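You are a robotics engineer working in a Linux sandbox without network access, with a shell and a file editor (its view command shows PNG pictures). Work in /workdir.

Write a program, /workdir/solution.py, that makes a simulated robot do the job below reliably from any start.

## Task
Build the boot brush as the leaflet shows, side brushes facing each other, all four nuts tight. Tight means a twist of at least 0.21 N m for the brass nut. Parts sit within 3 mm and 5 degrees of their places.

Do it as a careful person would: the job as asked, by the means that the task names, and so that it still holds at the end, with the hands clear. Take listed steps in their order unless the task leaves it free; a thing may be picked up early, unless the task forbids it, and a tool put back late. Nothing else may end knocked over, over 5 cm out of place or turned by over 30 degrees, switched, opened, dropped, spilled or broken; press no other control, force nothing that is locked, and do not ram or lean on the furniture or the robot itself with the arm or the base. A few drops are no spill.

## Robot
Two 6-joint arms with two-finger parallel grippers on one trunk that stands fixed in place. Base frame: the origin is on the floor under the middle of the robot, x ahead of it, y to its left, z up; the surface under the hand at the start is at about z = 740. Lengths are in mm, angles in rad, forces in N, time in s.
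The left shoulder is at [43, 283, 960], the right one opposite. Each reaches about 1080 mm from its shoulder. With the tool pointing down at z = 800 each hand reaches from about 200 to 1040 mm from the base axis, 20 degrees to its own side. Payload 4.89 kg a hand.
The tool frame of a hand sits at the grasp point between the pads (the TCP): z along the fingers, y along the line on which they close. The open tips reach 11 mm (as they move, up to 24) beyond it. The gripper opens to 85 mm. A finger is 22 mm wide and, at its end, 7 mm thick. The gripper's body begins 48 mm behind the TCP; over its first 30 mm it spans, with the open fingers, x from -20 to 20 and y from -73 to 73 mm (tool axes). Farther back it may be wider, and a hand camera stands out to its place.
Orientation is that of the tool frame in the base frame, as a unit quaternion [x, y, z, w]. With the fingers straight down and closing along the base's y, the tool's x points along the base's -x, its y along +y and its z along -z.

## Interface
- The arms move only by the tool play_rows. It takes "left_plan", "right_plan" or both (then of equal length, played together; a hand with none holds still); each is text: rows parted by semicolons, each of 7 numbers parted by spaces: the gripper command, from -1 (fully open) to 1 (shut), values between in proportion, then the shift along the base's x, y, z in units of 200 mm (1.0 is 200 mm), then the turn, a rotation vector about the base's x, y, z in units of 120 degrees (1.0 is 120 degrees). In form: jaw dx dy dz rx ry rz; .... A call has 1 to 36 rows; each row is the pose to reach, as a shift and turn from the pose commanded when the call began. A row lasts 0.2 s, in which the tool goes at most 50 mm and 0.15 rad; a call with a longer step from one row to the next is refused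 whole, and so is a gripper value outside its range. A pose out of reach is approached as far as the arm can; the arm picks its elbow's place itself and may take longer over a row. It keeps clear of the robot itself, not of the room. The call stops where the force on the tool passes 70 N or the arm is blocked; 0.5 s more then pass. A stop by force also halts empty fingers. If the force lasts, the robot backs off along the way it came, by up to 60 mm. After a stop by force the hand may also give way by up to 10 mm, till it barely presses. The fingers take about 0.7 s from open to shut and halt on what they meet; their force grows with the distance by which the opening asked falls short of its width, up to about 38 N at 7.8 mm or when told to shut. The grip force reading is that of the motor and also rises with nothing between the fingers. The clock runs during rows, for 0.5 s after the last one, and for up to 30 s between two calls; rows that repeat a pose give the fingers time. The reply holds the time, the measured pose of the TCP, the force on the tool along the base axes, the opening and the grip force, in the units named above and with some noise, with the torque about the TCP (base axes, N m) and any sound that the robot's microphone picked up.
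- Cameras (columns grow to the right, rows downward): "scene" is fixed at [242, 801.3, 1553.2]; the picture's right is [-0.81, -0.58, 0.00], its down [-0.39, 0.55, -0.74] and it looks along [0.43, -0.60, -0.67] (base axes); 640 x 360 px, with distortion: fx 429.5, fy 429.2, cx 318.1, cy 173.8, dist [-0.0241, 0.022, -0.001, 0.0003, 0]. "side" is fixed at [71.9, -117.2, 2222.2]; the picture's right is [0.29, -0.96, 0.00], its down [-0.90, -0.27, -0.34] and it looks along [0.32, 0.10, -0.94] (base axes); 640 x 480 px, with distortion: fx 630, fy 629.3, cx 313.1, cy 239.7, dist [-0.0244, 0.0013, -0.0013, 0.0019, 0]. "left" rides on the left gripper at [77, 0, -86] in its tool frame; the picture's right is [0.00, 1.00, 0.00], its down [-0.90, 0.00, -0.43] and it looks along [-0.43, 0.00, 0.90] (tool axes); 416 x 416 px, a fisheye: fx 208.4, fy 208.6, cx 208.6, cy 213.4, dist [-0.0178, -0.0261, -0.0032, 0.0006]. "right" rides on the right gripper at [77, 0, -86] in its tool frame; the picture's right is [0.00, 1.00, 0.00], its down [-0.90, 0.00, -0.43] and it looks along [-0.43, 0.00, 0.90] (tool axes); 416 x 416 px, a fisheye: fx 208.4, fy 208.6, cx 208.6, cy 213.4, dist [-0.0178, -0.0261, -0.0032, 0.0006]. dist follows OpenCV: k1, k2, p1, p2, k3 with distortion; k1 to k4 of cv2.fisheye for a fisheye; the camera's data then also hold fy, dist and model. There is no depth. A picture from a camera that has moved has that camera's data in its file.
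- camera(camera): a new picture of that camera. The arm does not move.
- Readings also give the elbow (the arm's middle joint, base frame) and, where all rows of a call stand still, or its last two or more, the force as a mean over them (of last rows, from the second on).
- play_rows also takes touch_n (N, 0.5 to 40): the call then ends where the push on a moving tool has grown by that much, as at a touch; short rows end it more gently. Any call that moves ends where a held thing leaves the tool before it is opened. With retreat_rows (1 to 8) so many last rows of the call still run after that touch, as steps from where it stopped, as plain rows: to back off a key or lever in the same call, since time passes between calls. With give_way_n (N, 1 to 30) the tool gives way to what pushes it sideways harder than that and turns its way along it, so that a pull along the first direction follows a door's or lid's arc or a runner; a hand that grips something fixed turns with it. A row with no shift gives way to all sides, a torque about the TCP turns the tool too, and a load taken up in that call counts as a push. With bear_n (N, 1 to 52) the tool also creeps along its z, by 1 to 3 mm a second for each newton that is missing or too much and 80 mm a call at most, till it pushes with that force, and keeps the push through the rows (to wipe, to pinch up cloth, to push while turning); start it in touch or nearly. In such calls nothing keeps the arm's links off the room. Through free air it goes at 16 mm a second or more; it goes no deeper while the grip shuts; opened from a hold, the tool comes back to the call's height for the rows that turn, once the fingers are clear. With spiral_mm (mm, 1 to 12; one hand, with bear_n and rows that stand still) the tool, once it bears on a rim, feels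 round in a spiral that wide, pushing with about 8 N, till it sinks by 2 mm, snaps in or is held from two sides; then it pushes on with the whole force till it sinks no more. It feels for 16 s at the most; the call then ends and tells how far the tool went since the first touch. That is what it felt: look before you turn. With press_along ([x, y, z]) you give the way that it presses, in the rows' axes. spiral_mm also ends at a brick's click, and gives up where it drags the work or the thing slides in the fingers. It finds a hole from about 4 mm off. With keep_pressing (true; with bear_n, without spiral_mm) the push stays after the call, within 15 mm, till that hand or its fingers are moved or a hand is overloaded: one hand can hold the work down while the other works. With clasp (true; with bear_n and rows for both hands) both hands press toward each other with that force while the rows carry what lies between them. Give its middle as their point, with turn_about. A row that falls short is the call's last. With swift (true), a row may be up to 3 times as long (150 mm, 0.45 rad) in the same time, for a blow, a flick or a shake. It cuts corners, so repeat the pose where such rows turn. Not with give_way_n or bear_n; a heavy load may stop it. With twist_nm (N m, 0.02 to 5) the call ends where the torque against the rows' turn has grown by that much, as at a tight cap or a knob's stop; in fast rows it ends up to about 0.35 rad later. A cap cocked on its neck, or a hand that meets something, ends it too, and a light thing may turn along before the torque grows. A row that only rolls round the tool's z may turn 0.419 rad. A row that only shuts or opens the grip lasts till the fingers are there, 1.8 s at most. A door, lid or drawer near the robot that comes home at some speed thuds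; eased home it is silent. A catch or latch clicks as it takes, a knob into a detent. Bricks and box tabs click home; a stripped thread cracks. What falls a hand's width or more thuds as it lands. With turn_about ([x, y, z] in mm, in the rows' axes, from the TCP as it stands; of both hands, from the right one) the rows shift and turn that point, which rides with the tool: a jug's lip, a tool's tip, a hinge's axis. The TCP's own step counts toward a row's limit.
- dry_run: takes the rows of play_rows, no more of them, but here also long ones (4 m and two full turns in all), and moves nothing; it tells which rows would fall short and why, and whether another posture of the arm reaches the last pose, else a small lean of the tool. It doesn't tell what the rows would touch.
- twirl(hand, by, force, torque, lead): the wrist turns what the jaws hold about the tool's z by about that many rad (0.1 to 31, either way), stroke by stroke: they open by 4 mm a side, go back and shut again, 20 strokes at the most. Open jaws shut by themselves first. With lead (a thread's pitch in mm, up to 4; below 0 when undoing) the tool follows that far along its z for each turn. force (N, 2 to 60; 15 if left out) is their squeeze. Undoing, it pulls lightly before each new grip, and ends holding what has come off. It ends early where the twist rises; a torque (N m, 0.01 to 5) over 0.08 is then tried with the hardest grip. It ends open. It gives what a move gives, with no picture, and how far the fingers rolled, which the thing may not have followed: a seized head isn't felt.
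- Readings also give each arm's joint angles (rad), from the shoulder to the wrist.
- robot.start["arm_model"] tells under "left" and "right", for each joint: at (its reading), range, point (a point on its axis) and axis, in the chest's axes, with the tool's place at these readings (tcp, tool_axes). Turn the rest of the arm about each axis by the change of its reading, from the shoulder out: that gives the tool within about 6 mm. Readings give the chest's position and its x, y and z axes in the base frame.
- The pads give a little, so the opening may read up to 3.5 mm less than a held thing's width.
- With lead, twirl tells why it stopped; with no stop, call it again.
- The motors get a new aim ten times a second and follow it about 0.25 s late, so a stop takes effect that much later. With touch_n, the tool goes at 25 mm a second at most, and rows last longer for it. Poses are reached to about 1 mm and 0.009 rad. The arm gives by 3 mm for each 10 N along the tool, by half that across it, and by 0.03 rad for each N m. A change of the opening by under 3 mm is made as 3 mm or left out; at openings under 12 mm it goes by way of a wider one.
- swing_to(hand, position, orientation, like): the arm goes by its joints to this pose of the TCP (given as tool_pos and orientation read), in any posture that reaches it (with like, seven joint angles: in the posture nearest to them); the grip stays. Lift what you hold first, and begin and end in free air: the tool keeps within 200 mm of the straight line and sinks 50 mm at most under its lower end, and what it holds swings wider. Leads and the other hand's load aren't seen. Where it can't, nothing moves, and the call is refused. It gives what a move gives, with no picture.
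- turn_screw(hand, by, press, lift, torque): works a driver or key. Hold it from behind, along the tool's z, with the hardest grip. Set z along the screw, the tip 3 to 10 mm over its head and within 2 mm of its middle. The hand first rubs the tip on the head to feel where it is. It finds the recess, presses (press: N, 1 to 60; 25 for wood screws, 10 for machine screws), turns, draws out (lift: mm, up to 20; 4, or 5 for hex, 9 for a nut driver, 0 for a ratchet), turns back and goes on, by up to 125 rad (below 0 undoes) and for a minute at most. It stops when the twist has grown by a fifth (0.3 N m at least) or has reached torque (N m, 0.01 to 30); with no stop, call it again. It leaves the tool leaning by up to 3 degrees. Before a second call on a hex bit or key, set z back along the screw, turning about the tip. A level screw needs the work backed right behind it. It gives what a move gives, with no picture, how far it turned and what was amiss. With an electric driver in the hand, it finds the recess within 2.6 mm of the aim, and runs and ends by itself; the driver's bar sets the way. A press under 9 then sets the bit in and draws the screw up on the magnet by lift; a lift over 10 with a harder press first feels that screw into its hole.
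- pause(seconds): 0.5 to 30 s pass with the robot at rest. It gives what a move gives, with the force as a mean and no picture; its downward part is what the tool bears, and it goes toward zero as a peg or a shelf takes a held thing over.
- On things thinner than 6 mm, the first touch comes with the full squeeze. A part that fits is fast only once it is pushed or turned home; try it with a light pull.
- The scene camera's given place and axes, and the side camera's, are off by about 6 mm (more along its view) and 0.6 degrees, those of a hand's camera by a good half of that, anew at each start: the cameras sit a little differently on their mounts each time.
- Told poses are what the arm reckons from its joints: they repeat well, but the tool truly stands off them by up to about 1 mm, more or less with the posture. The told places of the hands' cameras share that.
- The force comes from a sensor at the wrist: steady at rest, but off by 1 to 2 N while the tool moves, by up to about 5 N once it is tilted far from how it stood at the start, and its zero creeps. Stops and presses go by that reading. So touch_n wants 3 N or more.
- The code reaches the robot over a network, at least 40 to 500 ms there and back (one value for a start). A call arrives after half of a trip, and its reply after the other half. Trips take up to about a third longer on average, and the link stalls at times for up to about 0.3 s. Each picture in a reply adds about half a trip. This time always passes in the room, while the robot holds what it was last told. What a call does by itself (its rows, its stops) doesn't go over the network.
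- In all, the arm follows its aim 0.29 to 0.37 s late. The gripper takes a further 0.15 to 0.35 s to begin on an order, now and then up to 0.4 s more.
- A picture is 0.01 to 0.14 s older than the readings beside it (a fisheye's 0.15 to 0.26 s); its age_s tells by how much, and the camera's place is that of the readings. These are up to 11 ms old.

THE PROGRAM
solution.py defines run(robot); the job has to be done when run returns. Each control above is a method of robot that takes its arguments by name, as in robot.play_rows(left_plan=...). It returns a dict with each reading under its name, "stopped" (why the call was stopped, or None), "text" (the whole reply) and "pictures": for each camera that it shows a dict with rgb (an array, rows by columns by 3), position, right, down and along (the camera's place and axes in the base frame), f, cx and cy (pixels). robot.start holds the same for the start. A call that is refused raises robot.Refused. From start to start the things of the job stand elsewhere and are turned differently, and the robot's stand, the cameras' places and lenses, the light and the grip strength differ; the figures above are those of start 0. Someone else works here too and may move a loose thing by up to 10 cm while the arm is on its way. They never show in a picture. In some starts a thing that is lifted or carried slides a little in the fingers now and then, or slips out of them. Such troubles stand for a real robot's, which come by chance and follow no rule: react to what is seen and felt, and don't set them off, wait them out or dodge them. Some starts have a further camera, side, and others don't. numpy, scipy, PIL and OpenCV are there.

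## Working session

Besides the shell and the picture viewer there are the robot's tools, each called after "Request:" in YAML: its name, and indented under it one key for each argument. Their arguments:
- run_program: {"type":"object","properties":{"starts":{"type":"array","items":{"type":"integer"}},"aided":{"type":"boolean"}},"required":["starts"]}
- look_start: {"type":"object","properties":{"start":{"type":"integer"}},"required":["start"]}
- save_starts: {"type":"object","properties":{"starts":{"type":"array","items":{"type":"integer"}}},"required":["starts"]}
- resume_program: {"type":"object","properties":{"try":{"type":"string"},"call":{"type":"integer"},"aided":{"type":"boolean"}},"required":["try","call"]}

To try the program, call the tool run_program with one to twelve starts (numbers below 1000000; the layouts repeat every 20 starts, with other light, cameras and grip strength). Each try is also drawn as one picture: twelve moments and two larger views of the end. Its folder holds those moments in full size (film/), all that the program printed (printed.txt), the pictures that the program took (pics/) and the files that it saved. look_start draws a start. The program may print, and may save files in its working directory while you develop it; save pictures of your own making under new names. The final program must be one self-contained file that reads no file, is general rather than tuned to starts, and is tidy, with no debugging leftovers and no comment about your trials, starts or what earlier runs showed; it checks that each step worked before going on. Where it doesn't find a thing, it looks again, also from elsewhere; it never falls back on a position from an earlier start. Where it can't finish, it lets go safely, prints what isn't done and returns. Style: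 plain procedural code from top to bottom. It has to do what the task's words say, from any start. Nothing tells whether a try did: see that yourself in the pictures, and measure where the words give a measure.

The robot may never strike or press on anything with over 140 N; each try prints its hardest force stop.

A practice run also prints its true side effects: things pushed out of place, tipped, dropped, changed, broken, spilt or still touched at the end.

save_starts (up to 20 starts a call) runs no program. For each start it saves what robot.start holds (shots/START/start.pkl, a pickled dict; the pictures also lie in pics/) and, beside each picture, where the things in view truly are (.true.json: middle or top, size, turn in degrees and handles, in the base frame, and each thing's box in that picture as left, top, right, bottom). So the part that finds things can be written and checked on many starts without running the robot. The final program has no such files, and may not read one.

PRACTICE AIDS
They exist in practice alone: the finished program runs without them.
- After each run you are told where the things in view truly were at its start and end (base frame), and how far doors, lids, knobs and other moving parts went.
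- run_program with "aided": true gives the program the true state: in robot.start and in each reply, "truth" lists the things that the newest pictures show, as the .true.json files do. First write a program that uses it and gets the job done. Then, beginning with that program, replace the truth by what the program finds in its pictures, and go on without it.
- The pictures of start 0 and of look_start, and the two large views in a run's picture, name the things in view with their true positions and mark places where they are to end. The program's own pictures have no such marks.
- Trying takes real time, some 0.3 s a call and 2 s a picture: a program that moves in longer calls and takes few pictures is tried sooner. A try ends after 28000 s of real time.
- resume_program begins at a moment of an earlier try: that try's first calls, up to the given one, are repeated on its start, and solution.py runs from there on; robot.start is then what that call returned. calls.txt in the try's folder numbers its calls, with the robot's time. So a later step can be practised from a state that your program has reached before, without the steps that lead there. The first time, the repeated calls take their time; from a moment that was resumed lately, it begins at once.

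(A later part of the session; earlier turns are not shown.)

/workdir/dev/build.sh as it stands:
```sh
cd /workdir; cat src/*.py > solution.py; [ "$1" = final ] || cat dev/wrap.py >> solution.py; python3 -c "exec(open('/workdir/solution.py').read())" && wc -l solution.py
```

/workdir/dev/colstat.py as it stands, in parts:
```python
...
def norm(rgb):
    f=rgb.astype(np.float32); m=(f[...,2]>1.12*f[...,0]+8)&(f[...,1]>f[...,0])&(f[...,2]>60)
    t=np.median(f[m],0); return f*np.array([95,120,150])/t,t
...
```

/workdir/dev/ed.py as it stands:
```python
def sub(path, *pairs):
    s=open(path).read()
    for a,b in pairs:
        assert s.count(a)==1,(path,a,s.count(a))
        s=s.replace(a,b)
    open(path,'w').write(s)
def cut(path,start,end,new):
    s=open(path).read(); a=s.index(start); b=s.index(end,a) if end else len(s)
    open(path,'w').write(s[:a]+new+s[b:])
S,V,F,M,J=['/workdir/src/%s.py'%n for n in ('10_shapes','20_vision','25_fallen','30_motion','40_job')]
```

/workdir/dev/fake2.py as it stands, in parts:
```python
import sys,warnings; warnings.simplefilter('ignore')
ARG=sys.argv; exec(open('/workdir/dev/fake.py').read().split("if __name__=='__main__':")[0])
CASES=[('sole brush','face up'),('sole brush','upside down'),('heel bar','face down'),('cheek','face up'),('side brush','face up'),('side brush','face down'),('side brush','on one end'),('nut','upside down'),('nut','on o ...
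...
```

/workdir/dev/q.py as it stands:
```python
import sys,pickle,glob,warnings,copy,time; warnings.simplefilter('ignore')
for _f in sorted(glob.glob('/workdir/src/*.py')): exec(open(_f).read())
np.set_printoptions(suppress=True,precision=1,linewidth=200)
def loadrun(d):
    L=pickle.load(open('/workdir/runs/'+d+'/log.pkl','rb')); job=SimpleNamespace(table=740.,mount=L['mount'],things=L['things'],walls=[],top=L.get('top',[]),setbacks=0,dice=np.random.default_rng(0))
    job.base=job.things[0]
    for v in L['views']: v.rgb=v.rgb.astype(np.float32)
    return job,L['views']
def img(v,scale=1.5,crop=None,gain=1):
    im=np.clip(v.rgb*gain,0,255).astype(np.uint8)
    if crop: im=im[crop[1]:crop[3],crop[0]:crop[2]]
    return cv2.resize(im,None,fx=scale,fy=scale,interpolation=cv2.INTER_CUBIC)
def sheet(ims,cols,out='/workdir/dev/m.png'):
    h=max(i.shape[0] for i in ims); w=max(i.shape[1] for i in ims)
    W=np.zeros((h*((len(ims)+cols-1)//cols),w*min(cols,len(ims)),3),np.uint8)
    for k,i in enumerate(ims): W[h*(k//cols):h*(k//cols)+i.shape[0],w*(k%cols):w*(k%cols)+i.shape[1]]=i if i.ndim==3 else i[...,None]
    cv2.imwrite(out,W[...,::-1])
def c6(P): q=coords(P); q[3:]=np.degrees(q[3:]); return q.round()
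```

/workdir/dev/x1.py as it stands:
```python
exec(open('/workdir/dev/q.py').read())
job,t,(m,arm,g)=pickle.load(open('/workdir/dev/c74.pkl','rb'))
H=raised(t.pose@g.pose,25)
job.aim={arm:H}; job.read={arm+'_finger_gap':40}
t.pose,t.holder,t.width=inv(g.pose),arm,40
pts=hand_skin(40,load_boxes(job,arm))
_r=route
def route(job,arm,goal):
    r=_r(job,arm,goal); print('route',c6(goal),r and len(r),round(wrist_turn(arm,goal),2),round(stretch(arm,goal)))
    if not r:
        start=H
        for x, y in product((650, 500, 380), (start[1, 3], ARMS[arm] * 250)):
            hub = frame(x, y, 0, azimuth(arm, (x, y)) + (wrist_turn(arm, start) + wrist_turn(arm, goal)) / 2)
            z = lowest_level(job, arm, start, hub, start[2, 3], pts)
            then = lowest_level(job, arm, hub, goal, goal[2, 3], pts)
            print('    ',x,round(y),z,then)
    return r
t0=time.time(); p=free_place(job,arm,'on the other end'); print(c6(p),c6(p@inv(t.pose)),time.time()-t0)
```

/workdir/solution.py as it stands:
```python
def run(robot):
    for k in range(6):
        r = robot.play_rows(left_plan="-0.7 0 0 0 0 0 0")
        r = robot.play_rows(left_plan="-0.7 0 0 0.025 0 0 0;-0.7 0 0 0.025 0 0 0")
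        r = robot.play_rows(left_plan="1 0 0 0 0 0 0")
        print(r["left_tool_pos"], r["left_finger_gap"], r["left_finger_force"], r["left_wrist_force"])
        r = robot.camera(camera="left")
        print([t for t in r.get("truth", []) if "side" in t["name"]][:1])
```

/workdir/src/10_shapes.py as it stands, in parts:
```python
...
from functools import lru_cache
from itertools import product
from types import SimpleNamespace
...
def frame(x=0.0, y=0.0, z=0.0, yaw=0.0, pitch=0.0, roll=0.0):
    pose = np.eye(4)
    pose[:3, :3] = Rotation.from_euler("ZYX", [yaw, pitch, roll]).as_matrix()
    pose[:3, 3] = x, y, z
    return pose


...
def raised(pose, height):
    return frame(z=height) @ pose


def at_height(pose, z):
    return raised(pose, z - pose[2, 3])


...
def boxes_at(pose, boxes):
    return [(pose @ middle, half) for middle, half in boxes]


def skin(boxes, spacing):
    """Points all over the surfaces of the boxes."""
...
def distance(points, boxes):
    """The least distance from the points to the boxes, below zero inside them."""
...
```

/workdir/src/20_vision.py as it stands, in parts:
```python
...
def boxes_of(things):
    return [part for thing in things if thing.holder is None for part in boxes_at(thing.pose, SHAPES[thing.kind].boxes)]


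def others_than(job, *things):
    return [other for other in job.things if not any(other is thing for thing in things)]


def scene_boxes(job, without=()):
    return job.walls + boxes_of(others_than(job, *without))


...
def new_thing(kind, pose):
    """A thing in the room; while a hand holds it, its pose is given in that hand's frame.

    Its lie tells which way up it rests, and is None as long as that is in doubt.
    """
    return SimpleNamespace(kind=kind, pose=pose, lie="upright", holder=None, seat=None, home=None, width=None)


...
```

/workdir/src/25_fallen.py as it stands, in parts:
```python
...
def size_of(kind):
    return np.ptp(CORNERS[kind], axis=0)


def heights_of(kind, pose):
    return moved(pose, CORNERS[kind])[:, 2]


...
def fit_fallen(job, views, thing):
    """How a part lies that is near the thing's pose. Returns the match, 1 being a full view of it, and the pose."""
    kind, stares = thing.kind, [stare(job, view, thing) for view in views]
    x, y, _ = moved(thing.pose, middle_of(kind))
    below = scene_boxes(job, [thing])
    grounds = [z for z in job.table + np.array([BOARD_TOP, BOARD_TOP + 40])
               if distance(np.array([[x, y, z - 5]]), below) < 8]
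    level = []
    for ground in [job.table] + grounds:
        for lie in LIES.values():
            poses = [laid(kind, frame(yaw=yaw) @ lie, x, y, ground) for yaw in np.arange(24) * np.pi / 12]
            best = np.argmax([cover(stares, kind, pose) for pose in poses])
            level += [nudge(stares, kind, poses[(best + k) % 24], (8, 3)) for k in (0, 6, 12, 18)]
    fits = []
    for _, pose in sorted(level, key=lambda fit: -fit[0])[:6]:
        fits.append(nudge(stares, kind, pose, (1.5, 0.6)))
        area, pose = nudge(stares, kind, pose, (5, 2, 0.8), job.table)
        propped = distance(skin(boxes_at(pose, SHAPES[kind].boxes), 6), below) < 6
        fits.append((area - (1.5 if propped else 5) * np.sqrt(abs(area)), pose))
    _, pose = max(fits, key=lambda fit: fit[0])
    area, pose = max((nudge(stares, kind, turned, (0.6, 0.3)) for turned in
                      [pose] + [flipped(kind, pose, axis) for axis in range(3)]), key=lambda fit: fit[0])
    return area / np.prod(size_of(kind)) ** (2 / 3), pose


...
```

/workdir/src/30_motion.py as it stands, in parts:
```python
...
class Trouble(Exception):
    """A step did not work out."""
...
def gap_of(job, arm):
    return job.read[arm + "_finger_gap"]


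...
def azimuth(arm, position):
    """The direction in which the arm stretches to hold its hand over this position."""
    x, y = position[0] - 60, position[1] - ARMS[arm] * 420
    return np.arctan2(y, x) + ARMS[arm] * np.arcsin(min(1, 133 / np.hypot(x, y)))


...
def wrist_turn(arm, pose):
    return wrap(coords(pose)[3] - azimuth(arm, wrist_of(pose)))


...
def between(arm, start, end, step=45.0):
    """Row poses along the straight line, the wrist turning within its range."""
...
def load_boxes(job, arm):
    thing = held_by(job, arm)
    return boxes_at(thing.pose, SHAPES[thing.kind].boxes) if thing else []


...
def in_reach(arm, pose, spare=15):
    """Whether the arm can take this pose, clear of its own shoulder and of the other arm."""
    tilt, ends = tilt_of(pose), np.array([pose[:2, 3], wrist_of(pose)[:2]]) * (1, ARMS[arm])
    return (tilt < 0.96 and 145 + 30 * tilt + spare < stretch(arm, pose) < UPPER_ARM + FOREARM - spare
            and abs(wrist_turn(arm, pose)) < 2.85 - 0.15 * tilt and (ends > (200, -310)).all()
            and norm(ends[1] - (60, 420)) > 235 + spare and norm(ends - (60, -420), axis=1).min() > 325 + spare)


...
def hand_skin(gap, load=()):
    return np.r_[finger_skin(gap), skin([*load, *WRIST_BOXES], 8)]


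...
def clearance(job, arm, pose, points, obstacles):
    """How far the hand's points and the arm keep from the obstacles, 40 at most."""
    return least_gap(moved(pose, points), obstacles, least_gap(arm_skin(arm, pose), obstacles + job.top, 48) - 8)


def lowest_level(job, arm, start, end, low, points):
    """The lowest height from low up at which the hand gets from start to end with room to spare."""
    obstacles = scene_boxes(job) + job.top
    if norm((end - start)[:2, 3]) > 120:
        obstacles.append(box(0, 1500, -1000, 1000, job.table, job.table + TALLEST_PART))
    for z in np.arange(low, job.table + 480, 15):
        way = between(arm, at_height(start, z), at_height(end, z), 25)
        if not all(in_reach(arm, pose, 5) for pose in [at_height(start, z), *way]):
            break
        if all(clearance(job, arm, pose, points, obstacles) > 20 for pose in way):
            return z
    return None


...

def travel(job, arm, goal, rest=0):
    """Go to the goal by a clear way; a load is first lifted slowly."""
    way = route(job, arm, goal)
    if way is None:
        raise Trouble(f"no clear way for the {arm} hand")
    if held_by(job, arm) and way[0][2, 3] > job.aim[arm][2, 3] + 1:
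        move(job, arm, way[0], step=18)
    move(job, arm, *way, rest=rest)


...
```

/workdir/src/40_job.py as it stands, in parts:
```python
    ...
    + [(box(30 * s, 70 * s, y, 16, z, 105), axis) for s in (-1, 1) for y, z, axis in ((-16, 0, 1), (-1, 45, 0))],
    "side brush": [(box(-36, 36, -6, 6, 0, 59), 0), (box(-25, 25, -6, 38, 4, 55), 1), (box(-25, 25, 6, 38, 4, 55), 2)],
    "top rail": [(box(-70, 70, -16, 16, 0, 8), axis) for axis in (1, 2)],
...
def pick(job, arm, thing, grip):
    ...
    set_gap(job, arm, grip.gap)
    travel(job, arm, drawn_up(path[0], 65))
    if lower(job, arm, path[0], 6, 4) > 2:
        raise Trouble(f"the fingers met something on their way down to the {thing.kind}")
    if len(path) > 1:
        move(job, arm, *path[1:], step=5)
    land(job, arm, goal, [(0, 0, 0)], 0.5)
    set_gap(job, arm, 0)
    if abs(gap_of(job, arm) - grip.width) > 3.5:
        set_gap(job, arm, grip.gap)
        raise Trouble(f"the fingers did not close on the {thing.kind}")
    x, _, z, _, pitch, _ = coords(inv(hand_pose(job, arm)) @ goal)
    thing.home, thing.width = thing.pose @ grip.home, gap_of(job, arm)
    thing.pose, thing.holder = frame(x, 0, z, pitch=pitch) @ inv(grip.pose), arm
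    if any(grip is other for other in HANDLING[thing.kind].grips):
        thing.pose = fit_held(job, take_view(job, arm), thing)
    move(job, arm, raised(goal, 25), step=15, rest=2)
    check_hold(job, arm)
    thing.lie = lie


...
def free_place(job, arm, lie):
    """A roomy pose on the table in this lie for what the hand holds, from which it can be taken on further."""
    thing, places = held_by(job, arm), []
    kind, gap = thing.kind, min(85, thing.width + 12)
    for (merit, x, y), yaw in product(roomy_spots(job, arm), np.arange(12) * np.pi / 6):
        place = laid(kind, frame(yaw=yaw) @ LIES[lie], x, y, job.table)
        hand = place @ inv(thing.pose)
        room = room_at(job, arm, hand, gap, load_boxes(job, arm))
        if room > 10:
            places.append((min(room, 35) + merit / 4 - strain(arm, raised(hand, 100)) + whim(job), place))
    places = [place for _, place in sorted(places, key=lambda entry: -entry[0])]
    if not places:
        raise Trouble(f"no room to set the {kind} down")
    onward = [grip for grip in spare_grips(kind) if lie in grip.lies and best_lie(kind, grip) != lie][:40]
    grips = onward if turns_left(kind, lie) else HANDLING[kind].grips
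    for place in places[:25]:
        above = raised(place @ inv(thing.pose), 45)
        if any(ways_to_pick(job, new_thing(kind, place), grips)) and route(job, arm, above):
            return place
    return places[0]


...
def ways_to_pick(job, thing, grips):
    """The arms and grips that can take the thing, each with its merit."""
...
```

```bash
cd /workdir; export OMP_NUM_THREADS=1; cp -r src dev/src_028; cat > dev/x3.py <<'E'
exec(open('/workdir/dev/ed.py').read())
cut(M,'def lowest_level(','def travel(','''def ceiling(job, arm, pose):
    """How high the hand can be taken straight up from the pose."""
    z = pose[2, 3]
    while z < job.table + 465 and in_reach(arm, at_height(pose, z + 15), 5):
        z += 15
    return z


def crossing(job, arm, start, end, points):
    """The lowest two poses over start and end between which the hand gets with room to spare, or None."""
    obstacles, tops = scene_boxes(job) + job.top, [ceiling(job, arm, pose) for pose in (start, end)]
    if norm((end - start)[:2, 3]) > 120:
        obstacles.append(box(0, 1500, -1000, 1000, job.table, job.table + TALLEST_PART))
    for z in np.arange(max(start[2, 3], end[2, 3]), max(tops) + 15, 15):
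        ends = [at_height(pose, min(z, top)) for pose, top in zip((start, end), tops)]
        way = between(arm, *ends, 25)
        if all(in_reach(arm, pose, 5) for pose in way):
            if all(clearance(job, arm, pose, points, obstacles) > 20 for pose in way):
                return ends
    return None


def route(job, arm, goal):
    """A clear way up, across and down to the goal, if need be by a place nearer to the robot; or None."""
    start, points = job.aim[arm], hand_skin(gap_of(job, arm), load_boxes(job, arm))
    if norm((goal - start)[:2]) < 1.5:
        return [goal]
    way = crossing(job, arm, start, goal, points)
    if way:
        return [*way, goal]
    turn = (wrist_turn(arm, start) + wrist_turn(arm, goal)) / 2
    for x, y in product((650, 500, 380), (start[1, 3], goal[1, 3], ARMS[arm] * 250)):
        hub = frame(x, y, job.table + 180, azimuth(arm, (x, y)) + turn)
        way = crossing(job, arm, start, hub, points)
        then = way and crossing(job, arm, hub, goal, points)
        if then:
            return [*way, *then, goal]
    return None


''')
sub(J,('''    if abs(gap_of(job, arm) - grip.width) > 3.5:
''','''    to_fit = any(grip is other for other in HANDLING[thing.kind].grips)
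    if abs(gap_of(job, arm) - grip.width) > (3.5 if to_fit else np.clip(grip.width / 4, 3.5, 10)):
'''),
('''    if any(grip is other for other in HANDLING[thing.kind].grips):
        thing.pose = fit_held''','''    if to_fit:
        thing.pose = fit_held'''),
('''(box(-25, 25, -6, 38, 4, 55), 1), (box(-25, 25, 6, 38, 4, 55), 2)],''','''(box(-25, 25, -6, 38, 4, 55), 1), (box(-25, 25, -6, 38, 0, 59), 2)],'''),
('''    if not places:
        raise Trouble(f"no room to set the {kind} down")
''',''),
('''    for place in places[:25]:
        above = raised(place @ inv(thing.pose), 45)
        if any(ways_to_pick(job, new_thing(kind, place), grips)) and route(job, arm, above):
            return place
    return places[0]
''','''    handy = (place for place in places[:25] if any(ways_to_pick(job, new_thing(kind, place), grips)))
    for place in chain(handy, places[:25]):
        if route(job, arm, raised(place @ inv(thing.pose), 45)):
            return place
    raise Trouble(f"no room to set the {kind} down")
'''))
sub(S,('from itertools import product','from itertools import chain, product'))
sub(F,('''        propped = distance(skin(boxes_at(pose, SHAPES[kind].boxes), 6), below) < 6
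        fits.append((area - (1.5 if propped else 5) * np.sqrt(abs(area)), pose))
    _, pose = max(fits, key=lambda fit: fit[0])
''','''        fits.append((area - (1.5 if propped(pose) else 5) * np.sqrt(abs(area)), pose))
    _, pose = max(fits, key=lambda fit: fit[0])
'''),
('''    below = scene_boxes(job, [thing])
''','''    below = boxes_of(others_than(job, thing))

    def propped(pose):
        return distance(skin(boxes_at(pose, SHAPES[kind].boxes), 6), below) < 6

'''),
('''    return area / np.prod(size_of(kind)) ** (2 / 3), pose
''','''    afloat = heights_of(kind, pose).min() > job.table + 12 and not propped(pose)
    return area / np.prod(size_of(kind)) ** (2 / 3) / (3 if afloat else 1), pose
'''))
E
python3 dev/x3.py; python3 dev/x1.py | head; grep -n "lowest_level" -r src dev/*.py | grep -v "final_a\|last_full\|v1_sol"; sed -n 1,200p dev/fake.py
```

```text
route [ 585. -189.  860.  -30.  -53.    0.] 3 0.22 550
[ 595. -217.  795. -120.  -90.    0.] [ 585. -189.  815.  -30.  -53.    0.] 3.3406240940093994
dev/x1.py:14:            z = lowest_level(job, arm, start, hub, start[2, 3], pts)
dev/x1.py:15:            then = lowest_level(job, arm, hub, goal, goal[2, 3], pts)
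dev/x3.py:2:cut(M,'def lowest_level(','def travel(','''def ceiling(job, arm, pose):
import sys,glob,time,pickle,traceback
for _f in sorted(glob.glob('/workdir/src/*.py')): exec(open(_f).read())
sys.path.insert(0,'/workdir/dev'); from truth import things
np.set_printoptions(suppress=True,precision=1,linewidth=200)
NM={'boot brush base':'base','wooden cheek':'cheek','brass nut':'nut','boot brush leaflet':'leaflet'}
def true_pose(t):
    k=NM.get(t['name'],t['name']); T=frame(*t['centre'][:2],740,np.radians(t['yaw']))
    off={'base':frame(y=14),'cheek':frame(yaw=np.pi/2),'top rail':frame(yaw=np.pi/2),'side brush':frame(16,yaw=np.pi/2),'leaflet':frame(y=-96.5,yaw=np.pi/2)}.get(k,np.eye(4))
    return k,T@off
LEAF={8:(857,57,-0.11),13:(880,-60,0),14:(900,60,0)}
S=SimpleNamespace()
def setread(job,arm,P):
    job.read[arm+'_tool_pos']=list(P[:3,3]); job.read[arm+'_orientation']=list(Rotation.from_matrix(P[:3,:3]@np.diag([-1.,1,-1])).as_quat())
def play(job,arm,poses,**k):
    S.rows+=len(poses)
    for A,P in zip([job.aim[arm]]+list(poses),poses):
        ang=Rotation.from_matrix(P[:3,:3]@A[:3,:3].T).magnitude()
        if ang>0.149 or norm((P-A)[:3,3])>49.5: S.notes.append('STEP %s %.3f %.0f %s'%(arm,ang,norm((P-A)[:3,3]),P[:3,3]))
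        if stretch(arm,P)>817 or stretch(arm,P)<120 or abs(wrist_turn(arm,P))>2.96: S.notes.append('REACH %s %s %.0f %.2f'%(arm,P[:3,3],stretch(arm,P),wrist_turn(arm,P)))
    job.aim[arm]=poses[-1]; setread(job,arm,poses[-1]); job.read['stopped']=None
def set_gap(job,arm,gap):
    job.read[arm+'_finger_gap']=gap if gap else S.w
def take_view(job,arm,**k): return SimpleNamespace(arm=arm)
def mark_materials(*a): pass
def fit_standing(job,views,thing,*a,**k):
    S.nv.append((len(views),thing.kind)); return thing.pose,1
def fit_held(job,view,thing,*a): return thing.pose
def fit_mount(job,views,base):
    if len(views)<5: S.notes.append('calib%d'%len(views))
    return base.pose,nominal_mount(),1
def find_base(job,views): put_at(job,job.base,S.base); return True
def check_things(job,views): pass
def find_fallen(job,views): pass
def fit_fallen(job,views,thing):
    S.nv.append((len(views),'insp')); return 1,thing.pose
_sl=settle_lie
def settle_lie(job,views,thing,P):
    k=thing.kind; _sl(job,views,thing,P)
    if k=='nut' and lie_of(P)=='upside down': thing.lie='upside down'; thing.pose=P
def find_standing(job,views,kinds):
    if not any(t.kind in HANDLING for t in job.things): job.things+=[new_thing(k,P) for k,P in S.T if k!='base' and missing(job,k)]
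TAB={0:(395,-615),1:(397,-762),2:(245,-615),3:(295,-565),4:(245,-665),5:(345,-612),6:(245,-615),7:(295,-762),8:(397,-615),9:(345,-662),10:(295,-715),11:(295,-615),12:(295,-665),13:(447,-760),14:(445,-615),15:(397,-615),16:(397,-662),17:(295,-712),18:(295,-665),19:(395,-615)}
def find_table(job,views):
    x0,y0=TAB[S.s%20]; x,y=343,694; pose=frame(x0+x,y0+y,740)
    job.top=boxes_at(pose,[box(-x,x,-y,y,-20,0)]); job.walls=boxes_at(pose,[box(x+25,x+600,-y-600,y+600,0,1000)]+[box(-x-500,x+25,s*(y+100),s*(y+600),0,1000) for s in (-1,1)])
_pick=pick
def pick(job,arm,thing,grip):
    S.w=grip.width; r=room_at(job,arm,thing.pose@grip.pose,grip.gap,without=[thing])
    if r<6: S.notes.append('%s room %.0f'%(thing.kind,r))
    S.seq+=arm[0]; _pick(job,arm,thing,grip)
_sd=set_down
def set_down(job,arm,p):
    t=held_by(job,arm); _sd(job,arm,p); S.notes.append('SET %s %s'%(t.kind,t.pose[:2,3]))
_lower=lower
def lower(job,arm,goal,force,*a):
    return _lower(job,arm,goal,force,*a)+(4 if job.read[arm+'_finger_gap']==S.w and not held_by(job,arm) else 0)
_enter=enter
def enter(job,arm,thing,seat):
    how=HANDLING[thing.kind]; r=room_at(job,arm,seat@frame(z=how.short)@inv(thing.pose),thing.width+5)
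    if r<-2.5: S.notes.append('%s seatroom %.0f'%(thing.kind,r))
    _enter(job,arm,thing,seat)
class R:
    Refused=KeyError
    def twirl(s,**k): s.start['stopped']='the twist at the wrist rose to the torque asked for'; s.start['fingers rolled']=40; return s.start
_print=print
def print(*a,**k):
    if 'is built' not in str(a[0]): _print(*a,**k)
def go(s,seed=None):
    S.s=s; S.T=[true_pose(t) for t in things(s)]; S.rows=0; S.notes=[]; S.nv=[]; S.seq=''
    if s in LEAF: S.T.append(('leaflet',frame(*LEAF[s][:2],740,LEAF[s][2])))
    if seed is not None:
        rng=np.random.default_rng(seed*100+s); job=SimpleNamespace(walls=[],things=[new_thing(k,P) for k,P in S.T])
        P=np.array([P[:2,3] for k,P in S.T if k!='leaflet']); lo,hi=P.min(0),P.max(0)
        for t in job.things:
            if t.kind=='leaflet': continue
            old=t.pose
            for _ in range(30):
                d=rng.uniform(-70,70,2)*(0.3 if t.kind=='base' else 1); t.pose=frame(*d)@old@frame(yaw=rng.uniform(-3.14,3.14)*(0.05 if t.kind=='base' else 1))
                if (t.pose[:2,3]>lo-20).all() and (t.pose[:2,3]<hi+20).all() and distance(skin(boxes_at(t.pose,SHAPES[t.kind].boxes),6),scene_boxes(job,[t]))>15: break
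            else: t.pose=old
        S.T=[(t.kind,t.pose) for t in job.things]
    S.base=[P for k,P in S.T if k=='base'][0]
    r=R(); d=pickle.load(open('/workdir/shots/%d/start.pkl'%s,'rb')); r.start=d; t0=time.time()
    try: run(r)
    except Exception: print(traceback.format_exc()[-400:])
    print(s,seed,S.seq,'rows',S.rows,'%.0fs'%(time.time()-t0),S.notes[:8],[k for n,k in S.nv[:0]],flush=True)
if __name__=='__main__':
    seed=None if sys.argv[1]=='-' else int(sys.argv[1])
    for s in (map(int,sys.argv[2:]) if sys.argv[2:] else range(20)): go(s,seed)
```

```bash
cd /workdir; export OMP_NUM_THREADS=1; cat > dev/x3.py <<'E'
exec(open('/workdir/dev/ed.py').read())
sub(F,('''    def propped(pose):
        return distance(skin(boxes_at(pose, SHAPES[kind].boxes), 6), below) < 6
''','''    def off_support(pose):
        return distance(skin(boxes_at(pose, SHAPES[kind].boxes), 6), below)
'''),
('(1.5 if propped(pose) else 5)','(1.5 if off_support(pose) < 6 else 5)'),
('job.table + 12 and not propped(pose)','job.table + 12 and off_support(pose) > 20'))
sub('/workdir/dev/fake.py',('13:(880,-60,0),14:(900,60,0)','13:(908,-97,-.12),14:(921,82,-.02)'))
E
python3 dev/x3.py; (timeout 570 python3 dev/fake.py - > dev/o1.txt 2>&1 &) ; timeout 570 python3 dev/fake2.py 1 "range(8,16)" > dev/o2.txt 2>&1; cat dev/o1.txt dev/o2.txt | cut -c1-330
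```

```text
0 None lllllrlrrllrlr rows 2564 10s [] []
1 None llllrlrrrlrrrr rows 2490 10s [] []
2 None rllllrlrrlllrr rows 2509 10s [] []
3 None rllllrlrlrlrlr rows 2688 11s [] []
4 None llllrllrrlrrrr rows 2449 11s [] []
5 None lllllrrllllrrr rows 2485 10s [] []
6 None lllllrrlrlrlrl rows 2579 10s [] []
7 None rlllrrrrlrrrrl rows 2545 10s ['nut room 4'] []
8 None lllllrrllrlrrl rows 2594 10s ['nut room 4'] []
9 None lllllrrrlrrrrl rows 2490 11s [] []
10 None rrllrlrrrlrlrr rows 2609 10s [] []
11 None llllrlrrrllrrr rows 2452 10s [] []
12 None llllrlrrrlrrrl rows 2425 9s [] []
13 None rlllrlrrrlrrrr rows 2537 10s ['side brush room 6'] []
14 None lllllrrllrrlrrl rows 2712 13s ['SET top rail [ 755. -350.]'] []
15 None lllllrlrrrlrrlr rows 2704 29s ['SET cheek [505. 275.]', 'nut room 5'] []
16 None lllllrrrlrlllr rows 2487 11s [] []
17 None llrlrlrrlrlrrlrl rows 2989 34s ['SET side brush [591.1 192. ]', 'SET nut [455. 225.]'] []
18 None lllllrrllrlrlr rows 2565 10s ['sole brush room 5', 'heel bar room 5'] []
19 None llllrlrlllllrrr rows 2664 19s ['heel bar room 3', 'SET side brush [505. 259.]'] []
8 ["sole brush/upside down: ['heel>upright', 'sole>end', 'sole>upright']", "side brush/face up: ['side>face up', 'side>upside down']", "nut/on one end: ['nut>end', 'nut>upright']"] max 17s [] 5
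9 ["nut/on one end: ['nut>end', 'nut>upright']"] max 9s [] 3
10 ["sole brush/upside down: ['sole>upside down', 'sole>end', 'sole>upright']", "cheek/face up: ['chee>face up', 'chee>upright']"] max 13s [] 3
11 ["nut/upside down: ['nut>upside down', 'nut>end', 'nut>upright']"] max 14s [] 4
12 ["side brush/face up: ['side>face up', 'side>upside down']", "nut/upside down: ['nut>upside down', 'nut>end', 'nut>upright']", "nut/on one end: ['nut>end', 'nut>upright']"] max 14s [] 4
13 ["side brush/face up: ['side>face up', 'side>upside down']", "side brush/face down: ['side>face down', 'side>upright']", "nut/upside down: ['nut>upside down', 'nut>end', 'nut>upright']"] max 10s [] 5
14 ["heel bar/face down: ['heel>face down', 'heel>end', 'heel>upright']", "side brush/face up: ['side>face up', 'side>upright']", "side brush/on one end: ['side>end', 'side>upside down']"] max 12s [] 4
```

```bash
cd /workdir; export OMP_NUM_THREADS=1; sh dev/build.sh; awk 'length>120' src/*.py; timeout 300 python3 dev/fake2.py 1 "range(15,16)" | cut -c1-400
```

```text
1825 solution.py
15 ["cheek/face up: ['chee>face up', 'chee>upright']"] max 19s [] 4
```

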